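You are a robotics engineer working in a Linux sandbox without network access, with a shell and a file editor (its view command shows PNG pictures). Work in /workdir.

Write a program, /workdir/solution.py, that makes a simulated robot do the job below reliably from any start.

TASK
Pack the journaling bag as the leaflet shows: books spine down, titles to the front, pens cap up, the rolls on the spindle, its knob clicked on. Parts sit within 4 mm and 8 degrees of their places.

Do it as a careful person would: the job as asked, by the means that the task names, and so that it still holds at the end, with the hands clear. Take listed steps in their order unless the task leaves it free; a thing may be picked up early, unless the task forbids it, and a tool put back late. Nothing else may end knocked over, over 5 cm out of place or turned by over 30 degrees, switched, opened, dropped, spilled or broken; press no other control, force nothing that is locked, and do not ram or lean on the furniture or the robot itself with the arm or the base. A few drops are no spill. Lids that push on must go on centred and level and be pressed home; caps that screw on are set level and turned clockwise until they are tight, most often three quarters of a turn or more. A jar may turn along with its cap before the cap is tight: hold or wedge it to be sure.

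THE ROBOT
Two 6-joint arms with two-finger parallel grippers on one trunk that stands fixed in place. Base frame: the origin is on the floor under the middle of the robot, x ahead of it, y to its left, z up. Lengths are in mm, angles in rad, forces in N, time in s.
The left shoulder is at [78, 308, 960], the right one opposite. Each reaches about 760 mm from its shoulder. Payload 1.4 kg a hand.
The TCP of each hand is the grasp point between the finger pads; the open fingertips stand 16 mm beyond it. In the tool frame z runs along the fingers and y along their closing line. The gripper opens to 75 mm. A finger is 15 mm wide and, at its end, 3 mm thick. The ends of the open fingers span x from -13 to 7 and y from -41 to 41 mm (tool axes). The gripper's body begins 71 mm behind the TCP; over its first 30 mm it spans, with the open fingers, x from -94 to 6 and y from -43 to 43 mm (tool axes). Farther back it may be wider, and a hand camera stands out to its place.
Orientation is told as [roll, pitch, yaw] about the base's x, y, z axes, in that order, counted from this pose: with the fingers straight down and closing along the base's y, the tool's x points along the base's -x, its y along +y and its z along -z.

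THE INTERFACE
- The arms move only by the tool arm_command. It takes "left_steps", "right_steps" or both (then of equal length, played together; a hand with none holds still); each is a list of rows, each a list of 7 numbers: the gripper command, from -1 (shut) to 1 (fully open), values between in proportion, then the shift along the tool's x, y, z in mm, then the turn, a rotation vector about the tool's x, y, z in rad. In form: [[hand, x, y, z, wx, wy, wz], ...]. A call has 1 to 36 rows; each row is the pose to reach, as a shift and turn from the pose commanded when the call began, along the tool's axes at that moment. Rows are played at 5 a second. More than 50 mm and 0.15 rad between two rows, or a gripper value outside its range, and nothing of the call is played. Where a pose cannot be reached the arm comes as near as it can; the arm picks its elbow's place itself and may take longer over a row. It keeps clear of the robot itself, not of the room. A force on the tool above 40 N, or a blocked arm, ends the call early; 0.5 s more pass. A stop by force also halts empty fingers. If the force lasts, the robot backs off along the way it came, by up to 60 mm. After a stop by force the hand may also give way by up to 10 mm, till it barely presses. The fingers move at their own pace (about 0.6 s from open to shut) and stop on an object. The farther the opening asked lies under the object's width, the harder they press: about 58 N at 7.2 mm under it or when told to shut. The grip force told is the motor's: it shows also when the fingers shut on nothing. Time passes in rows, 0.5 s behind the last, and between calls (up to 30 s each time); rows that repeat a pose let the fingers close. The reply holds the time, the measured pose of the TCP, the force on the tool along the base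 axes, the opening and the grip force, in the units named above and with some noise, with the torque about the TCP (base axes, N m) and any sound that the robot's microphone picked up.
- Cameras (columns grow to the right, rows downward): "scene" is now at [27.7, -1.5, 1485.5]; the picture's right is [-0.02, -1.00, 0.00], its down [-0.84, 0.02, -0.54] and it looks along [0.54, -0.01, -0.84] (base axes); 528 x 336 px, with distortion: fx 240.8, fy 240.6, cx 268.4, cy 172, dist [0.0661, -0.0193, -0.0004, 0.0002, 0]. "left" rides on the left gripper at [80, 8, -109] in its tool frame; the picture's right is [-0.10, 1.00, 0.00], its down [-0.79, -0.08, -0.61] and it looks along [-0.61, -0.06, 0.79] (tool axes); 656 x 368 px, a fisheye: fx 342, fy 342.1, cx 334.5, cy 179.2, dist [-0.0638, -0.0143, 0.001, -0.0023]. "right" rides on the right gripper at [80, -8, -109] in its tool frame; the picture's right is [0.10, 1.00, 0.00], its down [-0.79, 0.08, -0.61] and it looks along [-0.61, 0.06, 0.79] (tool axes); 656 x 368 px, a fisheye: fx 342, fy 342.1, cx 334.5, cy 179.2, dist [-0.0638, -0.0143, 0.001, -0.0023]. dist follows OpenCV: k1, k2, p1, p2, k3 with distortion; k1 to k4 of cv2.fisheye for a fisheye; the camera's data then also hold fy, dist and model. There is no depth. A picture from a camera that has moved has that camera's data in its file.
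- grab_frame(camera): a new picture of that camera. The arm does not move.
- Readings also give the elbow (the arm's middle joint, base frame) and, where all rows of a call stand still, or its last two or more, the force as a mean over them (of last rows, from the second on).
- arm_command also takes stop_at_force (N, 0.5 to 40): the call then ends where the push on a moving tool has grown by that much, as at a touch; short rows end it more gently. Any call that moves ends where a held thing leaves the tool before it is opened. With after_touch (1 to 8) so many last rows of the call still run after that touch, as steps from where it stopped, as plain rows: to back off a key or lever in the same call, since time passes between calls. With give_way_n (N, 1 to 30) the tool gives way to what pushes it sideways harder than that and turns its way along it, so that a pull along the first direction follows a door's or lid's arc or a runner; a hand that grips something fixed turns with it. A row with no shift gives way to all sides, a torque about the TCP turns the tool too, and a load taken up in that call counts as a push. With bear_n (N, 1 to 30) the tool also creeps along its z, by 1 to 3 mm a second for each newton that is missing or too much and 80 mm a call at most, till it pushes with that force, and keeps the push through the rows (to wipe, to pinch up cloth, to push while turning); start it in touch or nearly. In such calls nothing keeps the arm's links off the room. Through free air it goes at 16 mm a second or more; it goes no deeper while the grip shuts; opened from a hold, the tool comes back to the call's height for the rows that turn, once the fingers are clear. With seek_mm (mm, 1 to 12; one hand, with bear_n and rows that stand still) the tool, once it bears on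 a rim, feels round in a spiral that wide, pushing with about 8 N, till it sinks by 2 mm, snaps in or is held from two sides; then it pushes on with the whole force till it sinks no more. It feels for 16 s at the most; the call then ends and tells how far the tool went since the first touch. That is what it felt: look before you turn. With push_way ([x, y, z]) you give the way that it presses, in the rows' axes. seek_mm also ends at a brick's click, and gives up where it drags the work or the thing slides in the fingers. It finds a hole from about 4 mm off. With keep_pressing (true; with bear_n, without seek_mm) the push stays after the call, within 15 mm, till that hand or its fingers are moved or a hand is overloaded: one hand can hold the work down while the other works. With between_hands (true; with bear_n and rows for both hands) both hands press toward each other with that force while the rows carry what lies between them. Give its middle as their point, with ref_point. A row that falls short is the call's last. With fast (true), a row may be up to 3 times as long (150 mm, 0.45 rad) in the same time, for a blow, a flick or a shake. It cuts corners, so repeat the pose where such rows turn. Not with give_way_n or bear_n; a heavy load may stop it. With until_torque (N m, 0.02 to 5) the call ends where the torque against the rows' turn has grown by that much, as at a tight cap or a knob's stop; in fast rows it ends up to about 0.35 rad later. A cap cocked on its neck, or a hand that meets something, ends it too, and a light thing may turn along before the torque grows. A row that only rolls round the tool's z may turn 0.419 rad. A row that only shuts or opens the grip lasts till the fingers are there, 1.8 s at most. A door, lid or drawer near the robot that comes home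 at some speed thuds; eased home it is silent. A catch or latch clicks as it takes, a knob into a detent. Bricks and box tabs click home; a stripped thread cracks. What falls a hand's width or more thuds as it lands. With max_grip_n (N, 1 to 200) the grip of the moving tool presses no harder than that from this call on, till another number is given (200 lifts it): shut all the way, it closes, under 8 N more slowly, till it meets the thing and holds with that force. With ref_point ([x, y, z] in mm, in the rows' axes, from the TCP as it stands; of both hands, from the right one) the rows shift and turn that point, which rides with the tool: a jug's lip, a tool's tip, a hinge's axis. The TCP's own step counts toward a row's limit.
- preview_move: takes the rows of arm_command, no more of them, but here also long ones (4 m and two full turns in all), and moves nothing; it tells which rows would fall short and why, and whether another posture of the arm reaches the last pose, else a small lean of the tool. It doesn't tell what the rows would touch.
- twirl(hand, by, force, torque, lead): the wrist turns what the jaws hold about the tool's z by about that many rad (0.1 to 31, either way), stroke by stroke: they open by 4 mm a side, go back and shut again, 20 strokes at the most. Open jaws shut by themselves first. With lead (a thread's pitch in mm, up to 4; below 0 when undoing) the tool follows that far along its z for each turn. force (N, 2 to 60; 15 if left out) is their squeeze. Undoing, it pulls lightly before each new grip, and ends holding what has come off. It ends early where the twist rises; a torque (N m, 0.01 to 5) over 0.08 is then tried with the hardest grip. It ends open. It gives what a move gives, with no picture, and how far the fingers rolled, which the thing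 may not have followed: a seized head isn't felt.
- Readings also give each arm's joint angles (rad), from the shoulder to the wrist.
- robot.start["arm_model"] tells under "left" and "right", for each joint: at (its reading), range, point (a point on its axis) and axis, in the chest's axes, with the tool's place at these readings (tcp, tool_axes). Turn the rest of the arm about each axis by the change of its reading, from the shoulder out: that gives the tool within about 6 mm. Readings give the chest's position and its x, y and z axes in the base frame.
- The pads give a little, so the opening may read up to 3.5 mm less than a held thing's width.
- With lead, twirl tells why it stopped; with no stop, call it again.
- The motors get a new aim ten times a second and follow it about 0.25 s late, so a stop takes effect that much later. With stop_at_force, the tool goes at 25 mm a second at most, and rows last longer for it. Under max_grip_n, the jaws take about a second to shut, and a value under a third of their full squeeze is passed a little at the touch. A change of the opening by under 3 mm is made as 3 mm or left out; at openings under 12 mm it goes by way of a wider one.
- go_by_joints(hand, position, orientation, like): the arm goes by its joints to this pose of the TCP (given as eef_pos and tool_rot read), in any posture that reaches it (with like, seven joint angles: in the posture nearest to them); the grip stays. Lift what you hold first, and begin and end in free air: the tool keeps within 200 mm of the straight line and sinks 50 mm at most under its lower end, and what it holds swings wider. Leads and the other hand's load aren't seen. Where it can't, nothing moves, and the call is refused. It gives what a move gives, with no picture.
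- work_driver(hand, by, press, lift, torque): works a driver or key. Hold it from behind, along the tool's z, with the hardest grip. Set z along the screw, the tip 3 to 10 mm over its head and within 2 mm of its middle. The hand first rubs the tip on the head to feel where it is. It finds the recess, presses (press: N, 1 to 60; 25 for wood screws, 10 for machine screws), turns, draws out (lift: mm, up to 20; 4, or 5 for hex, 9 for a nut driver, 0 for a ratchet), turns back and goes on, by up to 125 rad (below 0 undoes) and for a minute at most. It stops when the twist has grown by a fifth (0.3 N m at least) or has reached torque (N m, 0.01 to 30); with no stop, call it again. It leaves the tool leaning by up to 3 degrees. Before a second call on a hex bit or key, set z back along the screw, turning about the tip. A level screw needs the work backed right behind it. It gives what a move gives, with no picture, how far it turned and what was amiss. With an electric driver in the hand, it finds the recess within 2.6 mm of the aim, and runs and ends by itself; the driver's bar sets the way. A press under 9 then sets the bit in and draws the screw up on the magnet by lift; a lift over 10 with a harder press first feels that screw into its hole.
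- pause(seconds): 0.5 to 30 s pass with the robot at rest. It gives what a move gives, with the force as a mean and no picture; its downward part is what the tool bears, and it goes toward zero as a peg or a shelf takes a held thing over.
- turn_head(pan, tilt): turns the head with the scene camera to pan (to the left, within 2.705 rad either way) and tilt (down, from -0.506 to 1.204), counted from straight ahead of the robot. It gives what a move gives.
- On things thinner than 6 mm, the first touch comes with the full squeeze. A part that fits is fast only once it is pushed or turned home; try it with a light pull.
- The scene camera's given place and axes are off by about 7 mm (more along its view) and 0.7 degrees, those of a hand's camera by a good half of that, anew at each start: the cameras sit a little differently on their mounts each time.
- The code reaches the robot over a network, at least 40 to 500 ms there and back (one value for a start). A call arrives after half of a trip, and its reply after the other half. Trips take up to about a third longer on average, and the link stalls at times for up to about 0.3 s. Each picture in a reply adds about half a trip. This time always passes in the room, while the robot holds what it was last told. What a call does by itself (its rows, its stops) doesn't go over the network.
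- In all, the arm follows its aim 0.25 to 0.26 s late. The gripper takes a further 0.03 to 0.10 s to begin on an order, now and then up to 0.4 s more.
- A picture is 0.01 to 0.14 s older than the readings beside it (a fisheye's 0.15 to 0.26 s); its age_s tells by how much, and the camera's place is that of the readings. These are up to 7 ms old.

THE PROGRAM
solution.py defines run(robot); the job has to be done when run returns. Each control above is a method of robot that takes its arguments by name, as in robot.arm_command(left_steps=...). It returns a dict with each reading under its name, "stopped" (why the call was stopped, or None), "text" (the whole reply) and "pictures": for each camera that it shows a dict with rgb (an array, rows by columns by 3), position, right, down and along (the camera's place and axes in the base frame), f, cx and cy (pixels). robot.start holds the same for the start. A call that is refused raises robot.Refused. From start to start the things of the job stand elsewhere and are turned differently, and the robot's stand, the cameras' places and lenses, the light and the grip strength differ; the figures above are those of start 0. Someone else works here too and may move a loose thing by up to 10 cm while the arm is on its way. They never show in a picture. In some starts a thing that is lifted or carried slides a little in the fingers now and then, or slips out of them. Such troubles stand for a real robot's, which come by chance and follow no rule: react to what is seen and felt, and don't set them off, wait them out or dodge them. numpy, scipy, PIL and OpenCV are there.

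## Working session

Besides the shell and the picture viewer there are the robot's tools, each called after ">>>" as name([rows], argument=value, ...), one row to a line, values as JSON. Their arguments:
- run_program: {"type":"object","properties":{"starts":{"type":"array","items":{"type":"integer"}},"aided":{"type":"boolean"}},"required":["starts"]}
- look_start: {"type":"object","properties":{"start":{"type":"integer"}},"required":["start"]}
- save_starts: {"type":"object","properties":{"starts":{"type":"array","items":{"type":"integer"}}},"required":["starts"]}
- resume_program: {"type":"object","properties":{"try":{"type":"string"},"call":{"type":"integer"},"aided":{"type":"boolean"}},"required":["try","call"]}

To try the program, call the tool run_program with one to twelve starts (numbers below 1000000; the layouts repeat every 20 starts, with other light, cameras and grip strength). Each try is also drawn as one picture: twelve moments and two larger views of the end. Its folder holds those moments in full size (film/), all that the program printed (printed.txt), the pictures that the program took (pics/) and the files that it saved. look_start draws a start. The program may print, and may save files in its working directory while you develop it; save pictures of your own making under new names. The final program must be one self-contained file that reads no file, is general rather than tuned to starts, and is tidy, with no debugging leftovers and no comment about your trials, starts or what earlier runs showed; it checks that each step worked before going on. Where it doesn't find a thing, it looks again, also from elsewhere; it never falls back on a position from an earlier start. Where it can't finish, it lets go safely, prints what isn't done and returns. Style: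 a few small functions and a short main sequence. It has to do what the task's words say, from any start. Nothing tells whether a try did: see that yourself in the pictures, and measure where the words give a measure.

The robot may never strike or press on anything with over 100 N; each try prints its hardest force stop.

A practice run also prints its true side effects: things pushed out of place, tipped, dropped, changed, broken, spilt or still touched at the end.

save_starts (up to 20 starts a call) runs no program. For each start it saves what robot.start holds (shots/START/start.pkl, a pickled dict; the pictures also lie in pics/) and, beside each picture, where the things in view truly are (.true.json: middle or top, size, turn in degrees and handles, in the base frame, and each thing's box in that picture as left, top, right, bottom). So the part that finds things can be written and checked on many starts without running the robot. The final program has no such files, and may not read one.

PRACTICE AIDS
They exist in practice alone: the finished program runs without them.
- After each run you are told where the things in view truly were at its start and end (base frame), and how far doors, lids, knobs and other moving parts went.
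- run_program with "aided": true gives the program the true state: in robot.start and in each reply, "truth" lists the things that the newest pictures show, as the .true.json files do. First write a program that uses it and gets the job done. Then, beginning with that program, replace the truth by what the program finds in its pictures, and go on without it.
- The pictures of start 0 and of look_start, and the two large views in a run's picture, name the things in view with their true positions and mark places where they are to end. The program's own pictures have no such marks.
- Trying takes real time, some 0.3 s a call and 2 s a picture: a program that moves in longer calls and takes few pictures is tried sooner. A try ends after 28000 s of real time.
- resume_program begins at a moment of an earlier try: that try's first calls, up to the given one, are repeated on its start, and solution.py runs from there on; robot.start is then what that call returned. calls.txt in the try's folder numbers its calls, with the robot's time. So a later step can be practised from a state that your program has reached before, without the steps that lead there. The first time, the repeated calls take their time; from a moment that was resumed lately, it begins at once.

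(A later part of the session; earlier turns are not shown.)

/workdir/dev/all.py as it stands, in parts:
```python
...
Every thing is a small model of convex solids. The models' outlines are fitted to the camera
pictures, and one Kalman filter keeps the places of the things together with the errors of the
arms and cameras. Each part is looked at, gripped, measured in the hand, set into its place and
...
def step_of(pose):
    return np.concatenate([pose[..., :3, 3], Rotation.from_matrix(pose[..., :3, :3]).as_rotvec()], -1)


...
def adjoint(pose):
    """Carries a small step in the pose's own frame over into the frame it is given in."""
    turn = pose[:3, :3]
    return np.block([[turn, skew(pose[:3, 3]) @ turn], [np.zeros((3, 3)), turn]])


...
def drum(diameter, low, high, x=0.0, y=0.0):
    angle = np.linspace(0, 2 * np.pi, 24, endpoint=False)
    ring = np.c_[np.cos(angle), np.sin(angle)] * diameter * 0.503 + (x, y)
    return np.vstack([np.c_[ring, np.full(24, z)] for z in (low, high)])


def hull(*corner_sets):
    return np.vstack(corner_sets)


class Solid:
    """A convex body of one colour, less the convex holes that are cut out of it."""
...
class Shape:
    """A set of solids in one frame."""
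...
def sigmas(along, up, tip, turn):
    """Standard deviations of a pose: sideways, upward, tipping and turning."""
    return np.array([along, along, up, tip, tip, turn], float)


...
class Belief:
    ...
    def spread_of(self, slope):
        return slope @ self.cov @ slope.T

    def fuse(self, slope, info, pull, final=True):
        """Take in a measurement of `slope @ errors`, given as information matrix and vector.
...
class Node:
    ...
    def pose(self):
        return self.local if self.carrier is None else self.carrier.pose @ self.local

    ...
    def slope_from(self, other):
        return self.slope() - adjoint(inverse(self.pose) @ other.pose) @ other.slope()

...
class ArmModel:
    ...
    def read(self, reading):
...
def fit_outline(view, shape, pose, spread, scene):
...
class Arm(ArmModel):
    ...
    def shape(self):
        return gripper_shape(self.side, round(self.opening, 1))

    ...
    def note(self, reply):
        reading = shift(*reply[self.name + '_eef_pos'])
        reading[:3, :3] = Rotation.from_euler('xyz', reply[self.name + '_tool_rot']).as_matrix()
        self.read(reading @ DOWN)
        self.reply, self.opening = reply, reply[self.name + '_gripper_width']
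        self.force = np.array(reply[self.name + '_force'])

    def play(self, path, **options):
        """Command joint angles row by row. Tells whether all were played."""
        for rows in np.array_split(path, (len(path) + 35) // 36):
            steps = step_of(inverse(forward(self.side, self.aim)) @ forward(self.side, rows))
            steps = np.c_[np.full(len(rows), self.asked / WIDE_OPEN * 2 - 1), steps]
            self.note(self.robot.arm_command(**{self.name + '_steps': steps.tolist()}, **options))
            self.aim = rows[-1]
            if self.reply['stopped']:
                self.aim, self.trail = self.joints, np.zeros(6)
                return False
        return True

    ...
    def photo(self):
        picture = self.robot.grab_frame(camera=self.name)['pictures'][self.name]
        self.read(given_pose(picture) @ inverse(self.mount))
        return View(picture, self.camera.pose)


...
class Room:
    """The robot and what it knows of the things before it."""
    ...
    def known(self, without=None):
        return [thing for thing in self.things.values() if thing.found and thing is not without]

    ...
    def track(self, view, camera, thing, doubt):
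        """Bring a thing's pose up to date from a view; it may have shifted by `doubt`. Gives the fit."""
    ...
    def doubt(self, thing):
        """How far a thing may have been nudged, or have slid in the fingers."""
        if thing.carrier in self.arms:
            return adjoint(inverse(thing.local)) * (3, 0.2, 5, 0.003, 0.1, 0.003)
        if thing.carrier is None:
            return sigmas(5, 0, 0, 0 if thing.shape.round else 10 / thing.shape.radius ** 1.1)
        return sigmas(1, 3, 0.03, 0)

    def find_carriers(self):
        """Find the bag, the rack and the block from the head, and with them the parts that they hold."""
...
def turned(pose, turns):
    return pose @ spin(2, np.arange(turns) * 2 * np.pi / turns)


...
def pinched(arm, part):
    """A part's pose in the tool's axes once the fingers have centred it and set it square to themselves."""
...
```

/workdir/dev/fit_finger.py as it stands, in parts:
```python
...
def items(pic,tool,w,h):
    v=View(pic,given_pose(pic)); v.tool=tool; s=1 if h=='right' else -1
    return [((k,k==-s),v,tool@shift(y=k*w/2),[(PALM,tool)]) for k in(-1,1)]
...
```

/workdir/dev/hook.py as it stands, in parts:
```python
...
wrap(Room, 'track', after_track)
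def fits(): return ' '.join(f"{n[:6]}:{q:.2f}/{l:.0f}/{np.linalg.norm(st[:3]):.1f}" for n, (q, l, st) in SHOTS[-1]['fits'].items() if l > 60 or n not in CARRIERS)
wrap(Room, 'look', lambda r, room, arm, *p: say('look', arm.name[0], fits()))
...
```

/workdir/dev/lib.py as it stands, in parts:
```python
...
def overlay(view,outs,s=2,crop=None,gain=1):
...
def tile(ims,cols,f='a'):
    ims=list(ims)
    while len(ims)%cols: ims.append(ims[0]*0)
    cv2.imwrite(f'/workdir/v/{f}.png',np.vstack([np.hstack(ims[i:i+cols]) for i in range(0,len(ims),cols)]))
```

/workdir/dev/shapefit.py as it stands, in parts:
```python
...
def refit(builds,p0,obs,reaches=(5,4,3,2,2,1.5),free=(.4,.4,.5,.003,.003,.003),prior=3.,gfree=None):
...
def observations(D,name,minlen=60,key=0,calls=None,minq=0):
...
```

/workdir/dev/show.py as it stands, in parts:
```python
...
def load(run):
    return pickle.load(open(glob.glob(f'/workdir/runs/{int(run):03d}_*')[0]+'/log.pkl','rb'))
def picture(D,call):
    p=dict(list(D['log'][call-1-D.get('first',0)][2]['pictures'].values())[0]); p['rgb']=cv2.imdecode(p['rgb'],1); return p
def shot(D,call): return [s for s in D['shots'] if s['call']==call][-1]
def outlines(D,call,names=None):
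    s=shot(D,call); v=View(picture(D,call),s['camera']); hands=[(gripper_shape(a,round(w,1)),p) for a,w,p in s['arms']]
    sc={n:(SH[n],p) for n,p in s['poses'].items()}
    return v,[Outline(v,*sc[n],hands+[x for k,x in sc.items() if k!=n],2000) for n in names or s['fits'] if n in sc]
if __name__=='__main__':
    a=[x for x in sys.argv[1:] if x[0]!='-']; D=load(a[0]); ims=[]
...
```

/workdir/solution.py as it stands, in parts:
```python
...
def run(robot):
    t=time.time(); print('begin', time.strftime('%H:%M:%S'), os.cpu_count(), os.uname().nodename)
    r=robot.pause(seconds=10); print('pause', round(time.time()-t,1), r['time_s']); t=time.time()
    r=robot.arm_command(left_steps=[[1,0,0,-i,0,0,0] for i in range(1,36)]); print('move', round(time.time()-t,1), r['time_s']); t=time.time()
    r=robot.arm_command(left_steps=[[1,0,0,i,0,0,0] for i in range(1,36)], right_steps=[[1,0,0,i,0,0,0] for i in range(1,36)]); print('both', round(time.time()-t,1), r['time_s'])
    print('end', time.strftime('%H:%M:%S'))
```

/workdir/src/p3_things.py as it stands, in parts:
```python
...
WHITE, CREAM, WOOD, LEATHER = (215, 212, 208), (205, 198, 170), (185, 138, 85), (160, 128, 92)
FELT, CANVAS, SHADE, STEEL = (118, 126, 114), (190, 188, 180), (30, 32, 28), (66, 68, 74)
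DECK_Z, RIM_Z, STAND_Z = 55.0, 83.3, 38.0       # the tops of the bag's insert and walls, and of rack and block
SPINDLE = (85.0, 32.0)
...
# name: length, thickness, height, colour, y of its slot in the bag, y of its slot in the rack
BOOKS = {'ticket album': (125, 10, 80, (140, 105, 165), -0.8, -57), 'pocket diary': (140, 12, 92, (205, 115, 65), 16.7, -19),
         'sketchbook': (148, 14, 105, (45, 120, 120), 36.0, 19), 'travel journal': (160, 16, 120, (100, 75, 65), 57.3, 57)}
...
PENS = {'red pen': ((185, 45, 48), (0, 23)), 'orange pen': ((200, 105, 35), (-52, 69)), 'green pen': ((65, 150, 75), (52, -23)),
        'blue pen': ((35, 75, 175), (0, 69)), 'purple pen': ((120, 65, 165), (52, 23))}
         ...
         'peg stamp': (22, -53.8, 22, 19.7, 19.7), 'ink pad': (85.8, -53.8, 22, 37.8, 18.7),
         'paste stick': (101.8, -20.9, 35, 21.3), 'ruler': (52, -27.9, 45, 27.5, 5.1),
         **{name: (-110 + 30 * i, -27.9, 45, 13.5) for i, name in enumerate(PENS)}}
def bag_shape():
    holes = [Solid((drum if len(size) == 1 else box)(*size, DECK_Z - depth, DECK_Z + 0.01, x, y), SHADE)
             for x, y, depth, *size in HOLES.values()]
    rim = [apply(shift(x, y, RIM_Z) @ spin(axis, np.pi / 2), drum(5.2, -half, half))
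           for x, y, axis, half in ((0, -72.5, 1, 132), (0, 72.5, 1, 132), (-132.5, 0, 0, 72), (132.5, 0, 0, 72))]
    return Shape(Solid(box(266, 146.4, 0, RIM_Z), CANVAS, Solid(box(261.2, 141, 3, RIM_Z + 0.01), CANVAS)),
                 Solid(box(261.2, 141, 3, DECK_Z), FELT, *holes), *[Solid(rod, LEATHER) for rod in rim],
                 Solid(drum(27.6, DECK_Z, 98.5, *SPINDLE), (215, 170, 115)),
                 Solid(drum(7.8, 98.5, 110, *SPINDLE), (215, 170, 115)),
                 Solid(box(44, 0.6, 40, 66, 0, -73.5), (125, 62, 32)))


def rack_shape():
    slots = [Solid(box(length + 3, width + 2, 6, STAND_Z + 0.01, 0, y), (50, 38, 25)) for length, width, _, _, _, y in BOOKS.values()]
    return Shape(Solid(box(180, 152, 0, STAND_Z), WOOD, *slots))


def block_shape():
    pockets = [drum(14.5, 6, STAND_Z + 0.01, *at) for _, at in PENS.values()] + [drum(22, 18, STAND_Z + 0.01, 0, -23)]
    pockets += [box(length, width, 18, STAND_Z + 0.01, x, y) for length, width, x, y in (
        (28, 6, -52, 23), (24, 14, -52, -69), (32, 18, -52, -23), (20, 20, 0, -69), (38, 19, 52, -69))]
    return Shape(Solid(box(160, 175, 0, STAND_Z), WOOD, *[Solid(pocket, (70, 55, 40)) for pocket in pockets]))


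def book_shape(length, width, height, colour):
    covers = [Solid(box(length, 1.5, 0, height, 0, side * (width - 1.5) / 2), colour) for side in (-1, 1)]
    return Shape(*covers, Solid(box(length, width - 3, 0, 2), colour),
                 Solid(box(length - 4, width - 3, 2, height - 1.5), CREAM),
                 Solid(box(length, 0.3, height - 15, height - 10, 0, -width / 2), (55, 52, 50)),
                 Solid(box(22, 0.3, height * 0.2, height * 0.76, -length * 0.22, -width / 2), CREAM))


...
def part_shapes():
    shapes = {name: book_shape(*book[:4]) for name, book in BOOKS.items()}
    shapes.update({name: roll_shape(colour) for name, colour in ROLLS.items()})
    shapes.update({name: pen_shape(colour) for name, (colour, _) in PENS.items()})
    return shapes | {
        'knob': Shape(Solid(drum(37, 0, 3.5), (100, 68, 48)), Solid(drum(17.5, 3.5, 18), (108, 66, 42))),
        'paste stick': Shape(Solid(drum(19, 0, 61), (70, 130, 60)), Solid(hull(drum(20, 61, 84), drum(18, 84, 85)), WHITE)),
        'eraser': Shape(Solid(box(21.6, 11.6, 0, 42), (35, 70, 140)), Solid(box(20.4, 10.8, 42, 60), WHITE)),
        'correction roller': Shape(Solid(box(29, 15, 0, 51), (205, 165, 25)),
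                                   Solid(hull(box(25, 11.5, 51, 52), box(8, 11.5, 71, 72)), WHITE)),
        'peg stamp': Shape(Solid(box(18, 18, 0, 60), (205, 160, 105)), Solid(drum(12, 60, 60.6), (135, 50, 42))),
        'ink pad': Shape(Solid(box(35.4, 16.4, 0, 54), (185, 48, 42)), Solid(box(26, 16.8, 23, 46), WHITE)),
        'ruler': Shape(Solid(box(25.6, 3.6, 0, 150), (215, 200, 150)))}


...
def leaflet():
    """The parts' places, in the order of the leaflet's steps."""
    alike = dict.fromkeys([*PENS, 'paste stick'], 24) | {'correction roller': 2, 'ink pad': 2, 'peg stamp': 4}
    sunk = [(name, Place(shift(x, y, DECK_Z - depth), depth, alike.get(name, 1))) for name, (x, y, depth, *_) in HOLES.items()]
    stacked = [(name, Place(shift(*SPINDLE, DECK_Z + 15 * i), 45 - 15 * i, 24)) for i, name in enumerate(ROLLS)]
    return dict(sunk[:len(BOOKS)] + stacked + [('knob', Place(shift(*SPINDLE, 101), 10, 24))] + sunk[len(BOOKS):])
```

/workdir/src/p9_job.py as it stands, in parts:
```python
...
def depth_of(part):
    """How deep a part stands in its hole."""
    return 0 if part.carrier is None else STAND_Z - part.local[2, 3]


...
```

View /workdir/v/a.png

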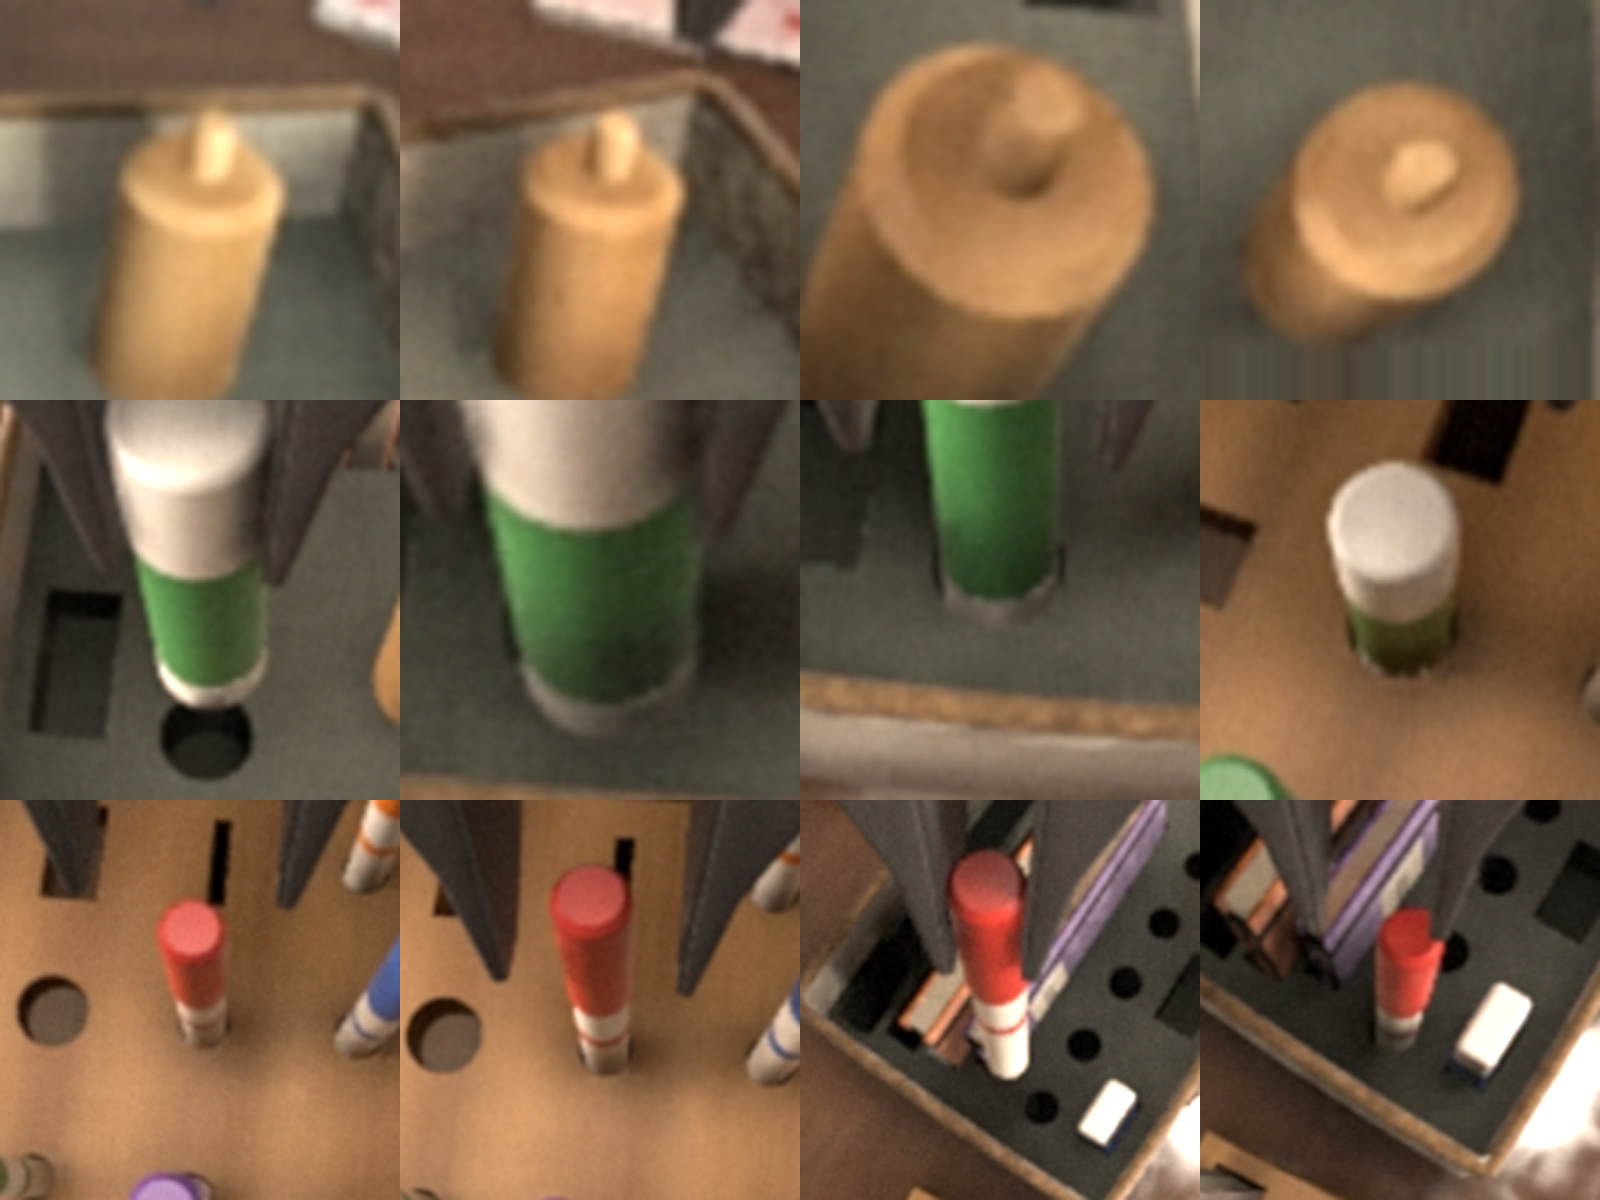

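```bash
cd /workdir; python - <<'E'
s=open('src/p3_things.py').read()
s=s.replace("""Solid(drum(27.6, DECK_Z, 98.5, *SPINDLE), (215, 170, 115)),
                 Solid(drum(7.8, 98.5, 110, *SPINDLE), (215, 170, 115)),""","""Solid(hull(drum(27.6, DECK_Z, 98.3, *SPINDLE), drum(22.5, 98.3, 101, *SPINDLE)), (215, 170, 115)),
                 Solid(hull(drum(7.8, 101, 109.5, *SPINDLE), drum(5.5, 109.5, 111, *SPINDLE)), (215, 170, 115)),""")
s=s.replace("""'paste stick': Shape(Solid(drum(19, 0, 61), (70, 130, 60)), Solid(""","""'paste stick': Shape(Solid(drum(20, 0, 12), WHITE), Solid(drum(19, 12, 61), (70, 130, 60)),
                             Solid(""")
open('src/p3_things.py','w').write(s)
E
cd dev; cat > replay10.py <<'E'
from shapefit import *
class Fake:
    def __init__(s,D): s.D=D; s.start=D['start']; s.i=0
    def grab_frame(s,camera): return {'pictures':{camera:picture(s.D,s.i)}}
    def turn_head(s,**k): pass
def replay(D,names,verbose=True):
    R=Fake(D); room=Room(R); room.park=lambda a:None; R.i=D['shots'][0]['call']
    for a in room.arms: a.note(D['log'][R.i-2][2])
    room.find_carriers(); first=set(); names=list(names); out=[]
    for i,(what,kw,rep) in enumerate(D['log'],1):
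        R.i=i
        if what=='arm_command':
            arm=room.arms['right_steps' in kw]; g=kw[arm.name+'_steps'][-1][0]
            if g==-1 and arm.held is None:
                part=room.things[names.pop(0)]; local=pinched(arm,part); part.put(local,adjoint(inverse(local))*(0.8,0.2,0.8,0.003,0.012,0.003),arm); arm.held=part
            elif g>-1 and arm.held is not None:
                part=arm.held; arm.held=None; pl=leaflet()[part.name]; part.put(min(turned(pl.pose,pl.turns),key=lambda p:np.abs(step_of(inverse(room.bag.pose@p)@part.pose)[5])),sigmas(.7,3,.025,.01),room.bag)
            arm.note(rep)
        if what=='grab_frame' and kw['camera']!='scene':
            arm=room.arms[kw['camera']=='right']; old=shot(D,i)['fits']; view=arm.photo(); fits={}
            if arm not in first:
                first.add(arm); slope=-adjoint(arm.camera.local)@arm.camera.slope_from(arm); fit=fit_outline(view,arm.shape,arm.pose,room.belief.spread_of(slope),[]); room.belief.fuse(slope,fit.info,fit.pull)
            for n in old:
                t=room.things[n]; before=inverse(arm.camera.pose)@t.pose
                f=room.track(view,arm.camera,t,room.doubt(t) if i>22 else np.zeros(6)); fits[n]=(f.quality,f.length,step_of(inverse(before)@inverse(arm.camera.pose)@t.pose))
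            out.append(dict(call=i,fits=fits,camera=arm.camera.pose,poses={t.name:t.pose for t in room.known()},arms=[(a.side,a.opening,a.pose) for a in room.arms]))
            if verbose:
                p=arm.held; e='' if p is None else str(step_of(inverse(room.bag.pose@leaflet()[p.name].pose)@p.pose)[:3]-(0,0,leaflet()[p.name].depth))
                print(i,arm.name[0],' '.join(f"{n[:6]}:{q:.2f}/{l:.0f}/{np.linalg.norm(st[:3]):.1f}" for n,(q,l,st) in fits.items() if l>60),e)
    return room,out
if __name__=='__main__':
    D=load(10); room,D['shots']=replay(D,['ticket album','pocket diary','eraser','paste stick','ruler','red pen'])
    pickle.dump(D['shots'],open('/tmp/shots10.pkl','wb'))
    for a in room.arms: print(a.errors*np.r_[[1e3]*6,1,1,1,[1e3]*8,1,1,1,1e3,1e3,1e3])
E
export OMP_NUM_THREADS=1 OPENBLAS_NUM_THREADS=1; time python replay10.py
```

```text
7 l bag:0.56/2371/22.0 rack:0.40/93/4.4 block:0.40/249/2.2 
9 l bag:0.61/3751/3.4 rack:0.09/94/0.0 block:0.40/502/0.9 
11 l bag:0.53/2012/3.5 rack:0.14/290/0.0 block:0.44/223/1.2 
13 l bag:0.57/2199/2.0 block:0.43/256/0.2 
16 r bag:0.54/3373/23.3 rack:0.13/393/0.0 
18 r bag:0.57/2390/2.4 rack:0.23/220/0.0 
20 r bag:0.50/1892/5.6 rack:0.19/146/0.0 block:0.44/451/1.3 
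22 r bag:0.62/3259/1.5 block:0.39/491/0.7 
25 l bag:0.49/691/2.0 rack:0.18/608/0.0 ticket:0.45/664/2.2 
27 l bag:0.34/193/1.2 rack:0.14/545/0.0 ticket:0.42/809/0.9 
33 l bag:0.56/2548/0.9 ticket:0.44/784/0.4 [ 1.01 -0.9  24.81]
36 l bag:0.57/2923/1.6 block:0.44/68/0.6 ticket:0.43/780/0.3 [ 0.81 -3.39  1.23]
41 l bag:0.56/3538/1.3 ticket:0.40/642/0.2 [  0.76   0.33 -39.32]
44 l bag:0.55/2990/0.6 block:0.45/79/0.1 ticket:0.50/596/0.8 
46 l bag:0.39/871/1.6 rack:0.22/606/0.0 block:0.30/116/0.5 pocket:0.36/645/1.1 
48 l bag:0.36/386/0.4 rack:0.30/680/2.1 block:0.13/72/0.0 pocket:0.32/870/1.1 
52 l bag:0.50/1529/0.8 block:0.44/97/0.1 pocket:0.38/752/1.3 [-0.28 -1.97 73.52]
55 l bag:0.51/2311/0.8 pocket:0.40/723/0.4 [ 1.22 -1.43  6.34]
60 l bag:0.51/2811/0.9 pocket:0.38/701/0.2 [ -0.93  -1.31 -31.66]
63 l bag:0.50/2248/1.1 block:0.44/61/0.2 pocket:0.36/510/1.2 
66 r bag:0.51/1586/3.6 block:0.51/1070/1.0 eraser:0.60/217/0.6 
68 r bag:0.41/1065/1.2 block:0.43/1227/0.8 eraser:0.56/262/0.4 
74 r bag:0.57/2953/1.8 rack:0.13/624/0.0 block:0.30/101/0.1 eraser:0.34/212/1.7 [ 3.13  3.24 49.31]
77 r bag:0.54/2822/0.4 rack:0.31/699/9.1 eraser:0.41/155/0.3 [0.43 0.63 3.78]
81 r bag:0.53/2741/1.3 rack:0.32/669/0.6 eraser:0.38/140/0.1 [ 2.29  2.1  -2.05]
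85 r bag:0.53/2830/1.1 rack:0.32/662/0.4 eraser:0.41/140/0.1 [ 1.59  3.2  -2.03]
91 r bag:0.52/2554/1.2 rack:0.29/696/0.0 eraser:0.42/65/0.0 [ -0.5    2.06 -23.18]
94 r bag:0.55/3179/1.1 rack:0.33/688/0.5 eraser:0.41/157/0.7 
96 r bag:0.47/1082/3.1 block:0.49/1102/0.9 paste :0.52/187/0.4 
98 r bag:0.49/603/1.2 block:0.43/1176/0.6 paste :0.44/279/0.5 
103 r bag:0.53/2358/2.4 paste :0.39/274/3.0 [-1.17  1.31 51.69]
106 r bag:0.54/2509/0.9 paste :0.49/294/0.4 [-0.89  0.97  7.74]
110 r bag:0.52/2447/0.8 paste :0.44/247/0.2 [ 3.82  1.75 -1.47]
114 r bag:0.52/2479/0.7 paste :0.43/250/0.2 [ 4.27  0.23 -1.04]
119 r bag:0.53/2458/0.5 paste :0.43/256/0.1 [ 2.46  0.66 -0.94]
124 r bag:0.55/2470/0.2 paste :0.43/274/0.1 [ 1.6   2.68 -0.79]
127 r bag:0.49/2462/2.1 paste :0.43/263/0.1 [ 2.23  3.04 -2.01]
130 r bag:0.49/2584/2.3 paste :0.15/160/0.0 
132 r bag:0.44/1221/0.8 block:0.52/663/0.4 ruler:0.51/134/0.1 
134 r bag:0.48/711/0.8 block:0.50/828/0.6 ruler:0.43/249/0.3 
140 r bag:0.50/2095/3.0 rack:0.32/73/9.2 ruler:0.41/244/1.1 [ 6.1   2.32 24.73]
143 r bag:0.50/2302/0.7 ruler:0.38/235/0.3 [ 3.1  -0.24  6.85]
147 r bag:0.50/2330/1.0 ruler:0.39/215/0.3 [ 2.88  0.78 -2.58]
152 r bag:0.50/2281/0.6 ruler:0.41/216/0.2 [ 3.29  2.26 -2.49]
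158 r bag:0.53/2596/1.2 ruler:0.44/183/0.1 [  1.21  -0.06 -47.48]
161 r bag:0.52/2347/0.7 rack:0.15/83/0.0 ruler:0.48/189/0.5 
163 r bag:0.55/304/1.2 block:0.50/1145/1.1 red pe:0.33/155/0.2 
165 r bag:0.30/71/0.1 block:0.48/1181/0.5 red pe:0.35/250/0.1 
170 r bag:0.45/2368/3.1 rack:0.24/220/0.0 block:0.50/277/0.5 red pe:0.36/209/0.8 [ 4.09  7.26 65.71]
173 r bag:0.42/2635/1.1 rack:0.28/255/0.0 block:0.46/189/1.3 red pe:0.34/206/0.3 [-8.37 13.83  5.9 ]
178 r bag:0.41/2491/2.2 rack:0.26/274/0.0 block:0.47/111/0.2 red pe:0.37/188/0.1 [  0.7   -1.07 -47.42]
181 r bag:0.38/2650/3.1 rack:0.27/229/0.0 block:0.48/108/0.8 red pe:0.43/151/4.1 
[  5.05 -14.41   0.61  -0.9   -5.   -11.63  -5.96  -2.29  -1.84  -0.07  -8.87  -0.49  11.94  18.41   3.92 -11.43  -2.62   0.    -0.    -0.    -0.02  -0.    -0.  ]
[ -4.91  -4.42  -0.41  44.55  15.06 -22.17  -0.83   3.85  -2.65  -2.64 -16.96   0.45  18.12   5.42  40.43  28.71  -2.66  -1.18  -0.11  -0.11  -3.96   0.31   1.2 ]
real	0m26.901s
user	0m26.696s
sys	0m1.560s
```

```bash
cd /workdir/dev; export OMP_NUM_THREADS=1 OPENBLAS_NUM_THREADS=1; cat > t8.py <<'E'
from shapefit import *
D=load(10); D['shots']=pickle.load(open('/tmp/shots10.pkl','rb'))
mv=[]
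for i,(w,kw,r) in enumerate(D['log']):
    if w=='grab_frame' and kw['camera']!='scene':
        h=kw['camera']; p=D['log'][i-1][2]; mv.append(np.linalg.norm(np.subtract(r[h+'_eef_pos'],p[h+'_eef_pos'])) if h+'_eef_pos' in r else -1)
print(np.array(mv))
ims=[]
for c in (11,25,27,46,48,66):
    v,o=outlines(D,c); ims.append(overlay(v,o,3,gain=1.3)[250:,500:1450])
tile(ims,2)
E
python t8.py
```

```text
[-1 -1 -1 -1 -1 -1 -1 -1 -1 -1 -1 -1 -1 -1 -1 -1 -1 -1 -1 -1 -1 -1 -1 -1 -1 -1 -1 -1 -1 -1 -1 -1 -1 -1 -1 -1 -1 -1 -1 -1 -1 -1 -1 -1 -1 -1 -1 -1 -1 -1 -1 -1]
```

View /workdir/v/a.png

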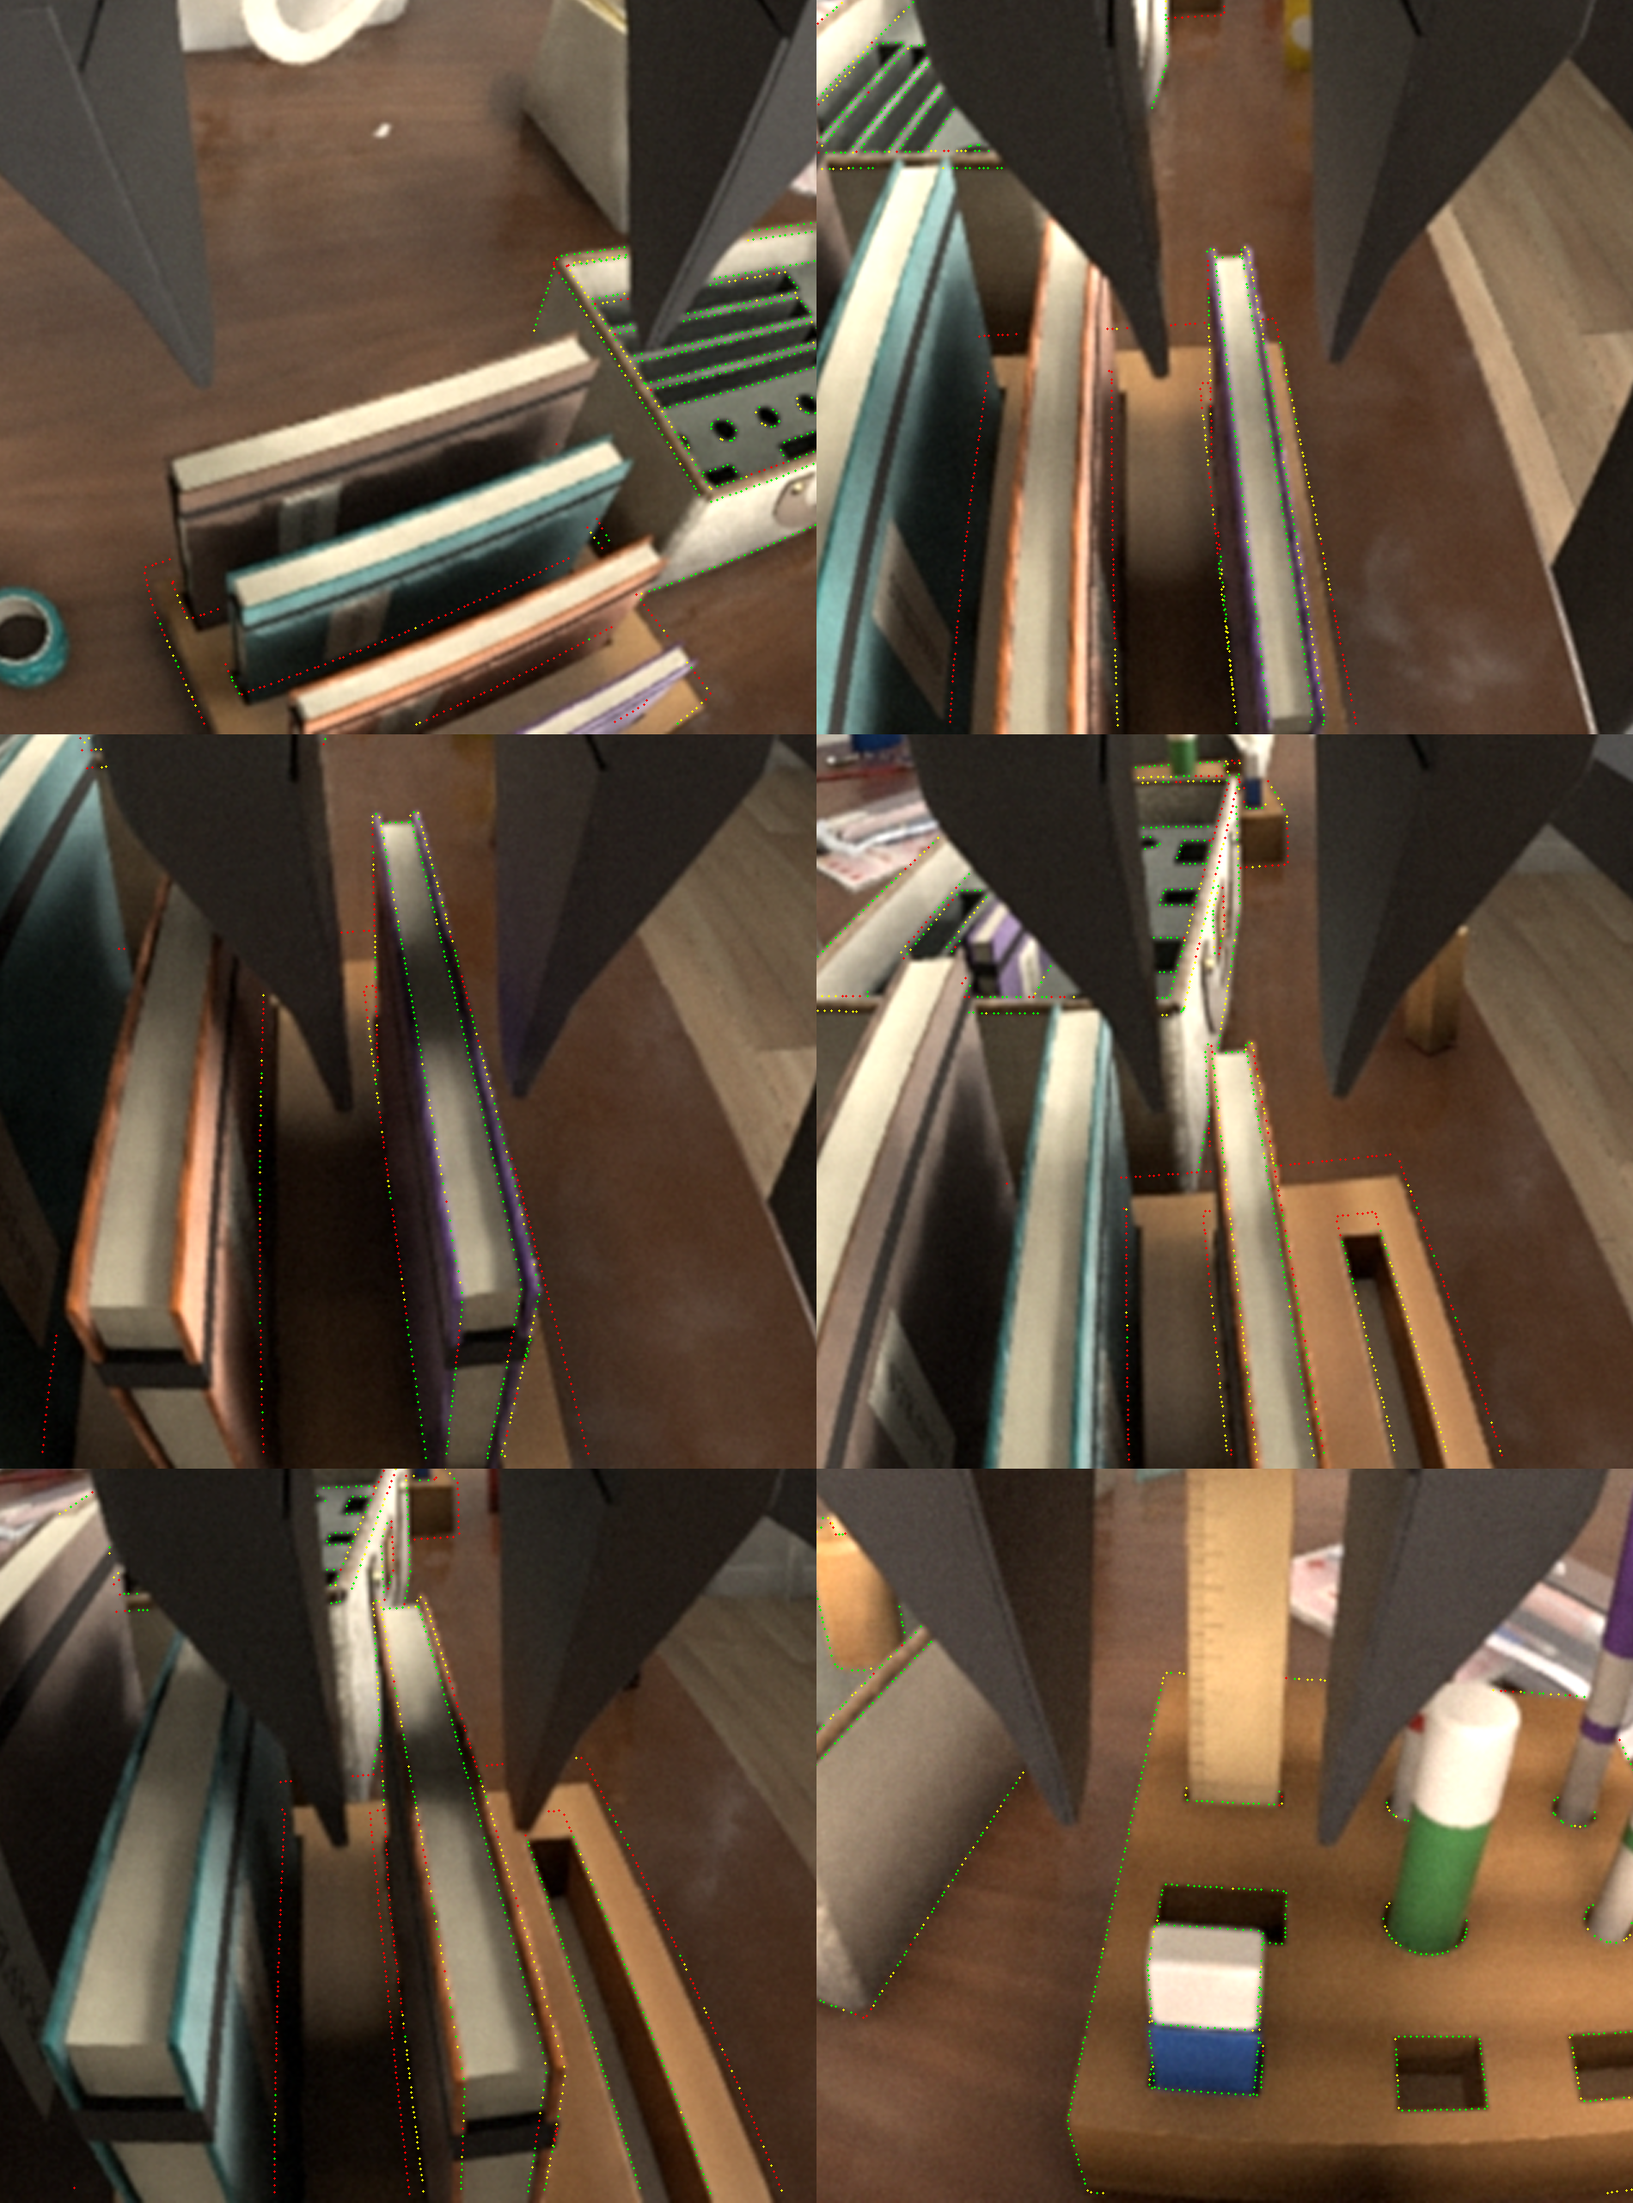

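```bash
cd /workdir; python - <<'E'
s=open('src/p3_things.py').read()
s=s.replace("DECK_Z, RIM_Z, STAND_Z = 55.0, 83.3, 38.0       # the tops of the bag's insert and walls, and of rack and block","DECK_Z, RIM_Z, RACK_Z, BLOCK_Z = 55.0, 83.3, 30.0, 38.0      # heights; the deck is the top of the bag's insert")
a=s.index('def rack_shape'); b=s.index('def block_shape'); c=s.index('def book_shape')
s=s[:a]+s[a:b].replace('STAND_Z','RACK_Z')+s[b:c].replace('STAND_Z','BLOCK_Z')+s[c:]
open('src/p3_things.py','w').write(s)
s=open('src/p9_job.py').read()
s=s.replace("STAND_Z - part.local[2, 3]","part.carrier.shape.high[2] - part.local[2, 3]")
open('src/p9_job.py','w').write(s)
E
cd dev; export OMP_NUM_THREADS=1 OPENBLAS_NUM_THREADS=1; python replay10.py | grep rack | cut -c1-120; cat > t9.py <<'E'
from shapefit import *
D=load(10); D['shots']=pickle.load(open('/tmp/shots10.pkl','rb'))
def rack(l,w,h,sl,sw,z0,y0):
    slots = [Solid(box(length + sl, width + sw, 6, h + 0.01, 0, y), (50, 38, 25)) for length, width, _, _, _, y in BOOKS.values()]
    return Shape(Solid(box(l, w, z0, h,0,y0), WOOD, *slots))
print('rack'); refit({0:rack},dict(l=180,w=152,h=30,sl=3,sw=2,z0=0,y0=0),observations(D,'rack',100))
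def block(l,w,h,z0,x0,y0,pd,gd,a,b):
    pockets = [drum(pd, 6, h + 0.01, *at) for _, at in PENS.values()] + [drum(gd, 18, h + 0.01, 0, -23)]
    pockets += [box(length+a, width+b, 18, h + 0.01, x, y) for length, width, x, y in (
        (28, 6, -52, 23), (24, 14, -52, -69), (32, 18, -52, -23), (20, 20, 0, -69), (38, 19, 52, -69))]
    return Shape(Solid(box(l, w, z0, h,x0,y0), WOOD, *[Solid(pocket, (70, 55, 40)) for pocket in pockets]))
print('block'); refit({0:block},dict(l=160,w=175,h=38,z0=0,x0=0,y0=0,pd=14.5,gd=22,a=0,b=0),observations(D,'block',100))
F=(.15,.15,.15,.003,.003,.003)
print('paste'); refit({0:lambda z0,d0,z1,d1,z2,d2,z3,d3,z4:Shape(Solid(drum(d0,z0,z1),WHITE),Solid(drum(d1,z1,z2),(70,130,60)),Solid(hull(drum(d2,z2,z3),drum(d3,z3,z4)),WHITE))},dict(z0=0,d0=20,z1=12,d1=19,z2=61,d2=20,z3=84,d3=18,z4=85),observations(D,'paste stick',minq=.3),free=F)
print('eraser'); refit({0:lambda z0,l0,w0,z1,l1,w1,z2:Shape(Solid(box(l0,w0,z0,z1),(35,70,140)),Solid(box(l1,w1,z1,z2),WHITE))},dict(z0=0,l0=21.6,w0=11.6,z1=42,l1=20.4,w1=10.8,z2=60),observations(D,'eraser'),free=F)
print('ruler'); refit({0:lambda z0,l,w,z1:Shape(Solid(box(l,w,z0,z1),(215,200,150)))},dict(z0=0,l=25.6,w=3.6,z1=150),observations(D,'ruler'),free=F)
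c=PENS['red pen'][0]
print('pen'); refit({0:lambda z0,d0,r0,r1,z1,d1,z2,d2,z3:Shape(Solid(drum(d0,z0,z1),WHITE),Solid(drum(d0+.2,r0,r1),c),Solid(hull(drum(d1,z1,z2),drum(d2,z2,z3)),c))},dict(z0=0,d0=11.8,r0=66,r1=70,z1=88,d1=12.7,z2=133,d2=9.5,z3=135),observations(D,'red pen'),free=F)
for n in('ticket album','pocket diary'):
    L,W,H,col=BOOKS[n][:4]
    def book(l,w,h,t,pl,ph,b0,b1,z0):
        covers=[Solid(box(l,t,z0,h,0,s*(w-t)/2),col) for s in(-1,1)]
        return Shape(*covers,Solid(box(l,w-2*t,z0,2),col),Solid(box(pl,w-2*t,2,ph),CREAM),Solid(box(l+.4,w+.4,b0,b1),(55,52,50)),Solid(box(22,.3,H*.2,H*.76,-L*.22,-w/2),CREAM))
    print(n); refit({0:book},dict(l=L,w=W,h=H,t=1.5,pl=L-4,ph=H-1.5,b0=H-15,b1=H-10,z0=0),observations(D,n),free=F)
E
python t9.py
```

```text
7 l bag:0.55/2366/22.1 rack:0.43/100/2.5 block:0.38/258/1.6 
9 l bag:0.61/3742/2.8 rack:0.45/85/2.6 block:0.41/498/1.4 
11 l bag:0.52/2020/5.5 rack:0.43/256/1.7 block:0.46/215/1.4 
16 r bag:0.54/3376/21.0 rack:0.38/423/0.6 
18 r bag:0.58/2388/2.6 rack:0.32/241/0.5 
20 r bag:0.50/1896/5.9 rack:0.35/136/0.3 block:0.43/463/1.2 
25 l bag:0.51/693/1.0 rack:0.37/568/5.7 ticket:0.41/612/0.9 
27 l bag:0.34/260/0.4 rack:0.26/516/0.0 ticket:0.34/964/2.2 
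46 l bag:0.38/963/1.8 rack:0.37/560/0.9 block:0.33/111/0.6 pocket:0.37/564/1.2 
48 l bag:0.35/432/0.6 rack:0.32/789/1.3 block:0.15/67/0.0 pocket:0.29/746/0.0 
66 r bag:0.50/1559/3.6 rack:0.24/61/0.0 block:0.51/1073/1.3 eraser:0.59/212/0.5 
74 r bag:0.57/2908/1.7 rack:0.38/546/0.5 block:0.31/94/0.1 eraser:0.34/210/1.7 [ 3.27  3.24 49.51]
77 r bag:0.53/2866/0.4 rack:0.39/710/0.2 eraser:0.40/155/0.3 [0.48 0.61 3.86]
81 r bag:0.54/2674/1.4 rack:0.38/689/0.5 eraser:0.41/140/0.1 [ 2.38  2.07 -1.89]
85 r bag:0.53/2837/1.0 rack:0.39/675/0.5 eraser:0.40/142/0.1 [ 1.66  3.2  -1.89]
91 r bag:0.52/2553/1.3 rack:0.37/720/0.4 eraser:0.41/67/0.0 [ -0.49   1.88 -23.02]
94 r bag:0.54/3183/1.2 rack:0.40/707/0.5 eraser:0.40/161/0.5 
140 r bag:0.51/2124/2.9 rack:0.40/80/3.3 ruler:0.41/245/1.2 [ 6.5   2.31 26.33]
152 r bag:0.50/2285/0.5 rack:0.34/66/0.2 ruler:0.40/216/0.2 [ 3.52  2.24 -1.08]
161 r bag:0.52/2367/0.7 rack:0.32/66/0.5 ruler:0.48/184/0.5 
170 r bag:0.45/2373/3.1 rack:0.30/211/0.0 block:0.50/277/0.5 red pe:0.35/214/0.9 [ 4.09  7.24 65.59]
173 r bag:0.42/2608/1.2 rack:0.32/249/1.0 block:0.46/189/1.2 red pe:0.33/206/0.3 [-8.42 13.87  5.94]
178 r bag:0.41/2482/2.2 rack:0.30/250/0.4 block:0.46/111/0.2 red pe:0.38/183/0.2 [  0.64  -1.11 -47.4 ]
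181 r bag:0.40/2709/3.0 rack:0.33/220/2.4 block:0.48/103/1.1 red pe:0.43/148/4.0 
rack
 q 0.44 n 19  l=179.4, w=150.1, h=30.1, sl=3.9, sw=3.0, z0=3.2?, y0=-0.2
block
 q 0.47 n 19  l=160.0, w=174.9, h=37.8, z0=3.2, x0=0.0, y0=-0.1, pd=14.7, gd=22.3, a=0.3, b=0.1
paste
 q 0.46 n 9  z0=1.1?, d0=20.0, z1=12.9, d1=19.3, z2=60.3, d2=19.6, z3=84.6, d3=18.0?, z4=85.0?
eraser
 q 0.44 n 8  z0=1.2?, l0=21.1, w0=13.1?, z1=41.6, l1=20.6, w1=9.9?, z2=60.4
ruler
 q 0.43 n 8  z0=0.4?, l=25.9?, w=3.7, z1=149.8
pen
 q 0.36 n 6  z0=1.9?, d0=12.5, r0=61.3?, r1=70.0?, z1=88.6?, d1=12.8, z2=133.1, d2=9.5?, z3=135.0?
ticket album
 q 0.47 n 6  l=126.1?, w=10.3, h=82.4, t=1.4, pl=121.0, ph=78.7, b0=66.1?, b1=69.2?, z0=1.2?
pocket diary
 q 0.40 n 6  l=140.2?, w=12.0, h=94.3, t=1.3, pl=135.4?, ph=90.8, b0=78.1, b1=83.1?, z0=0.1?
```

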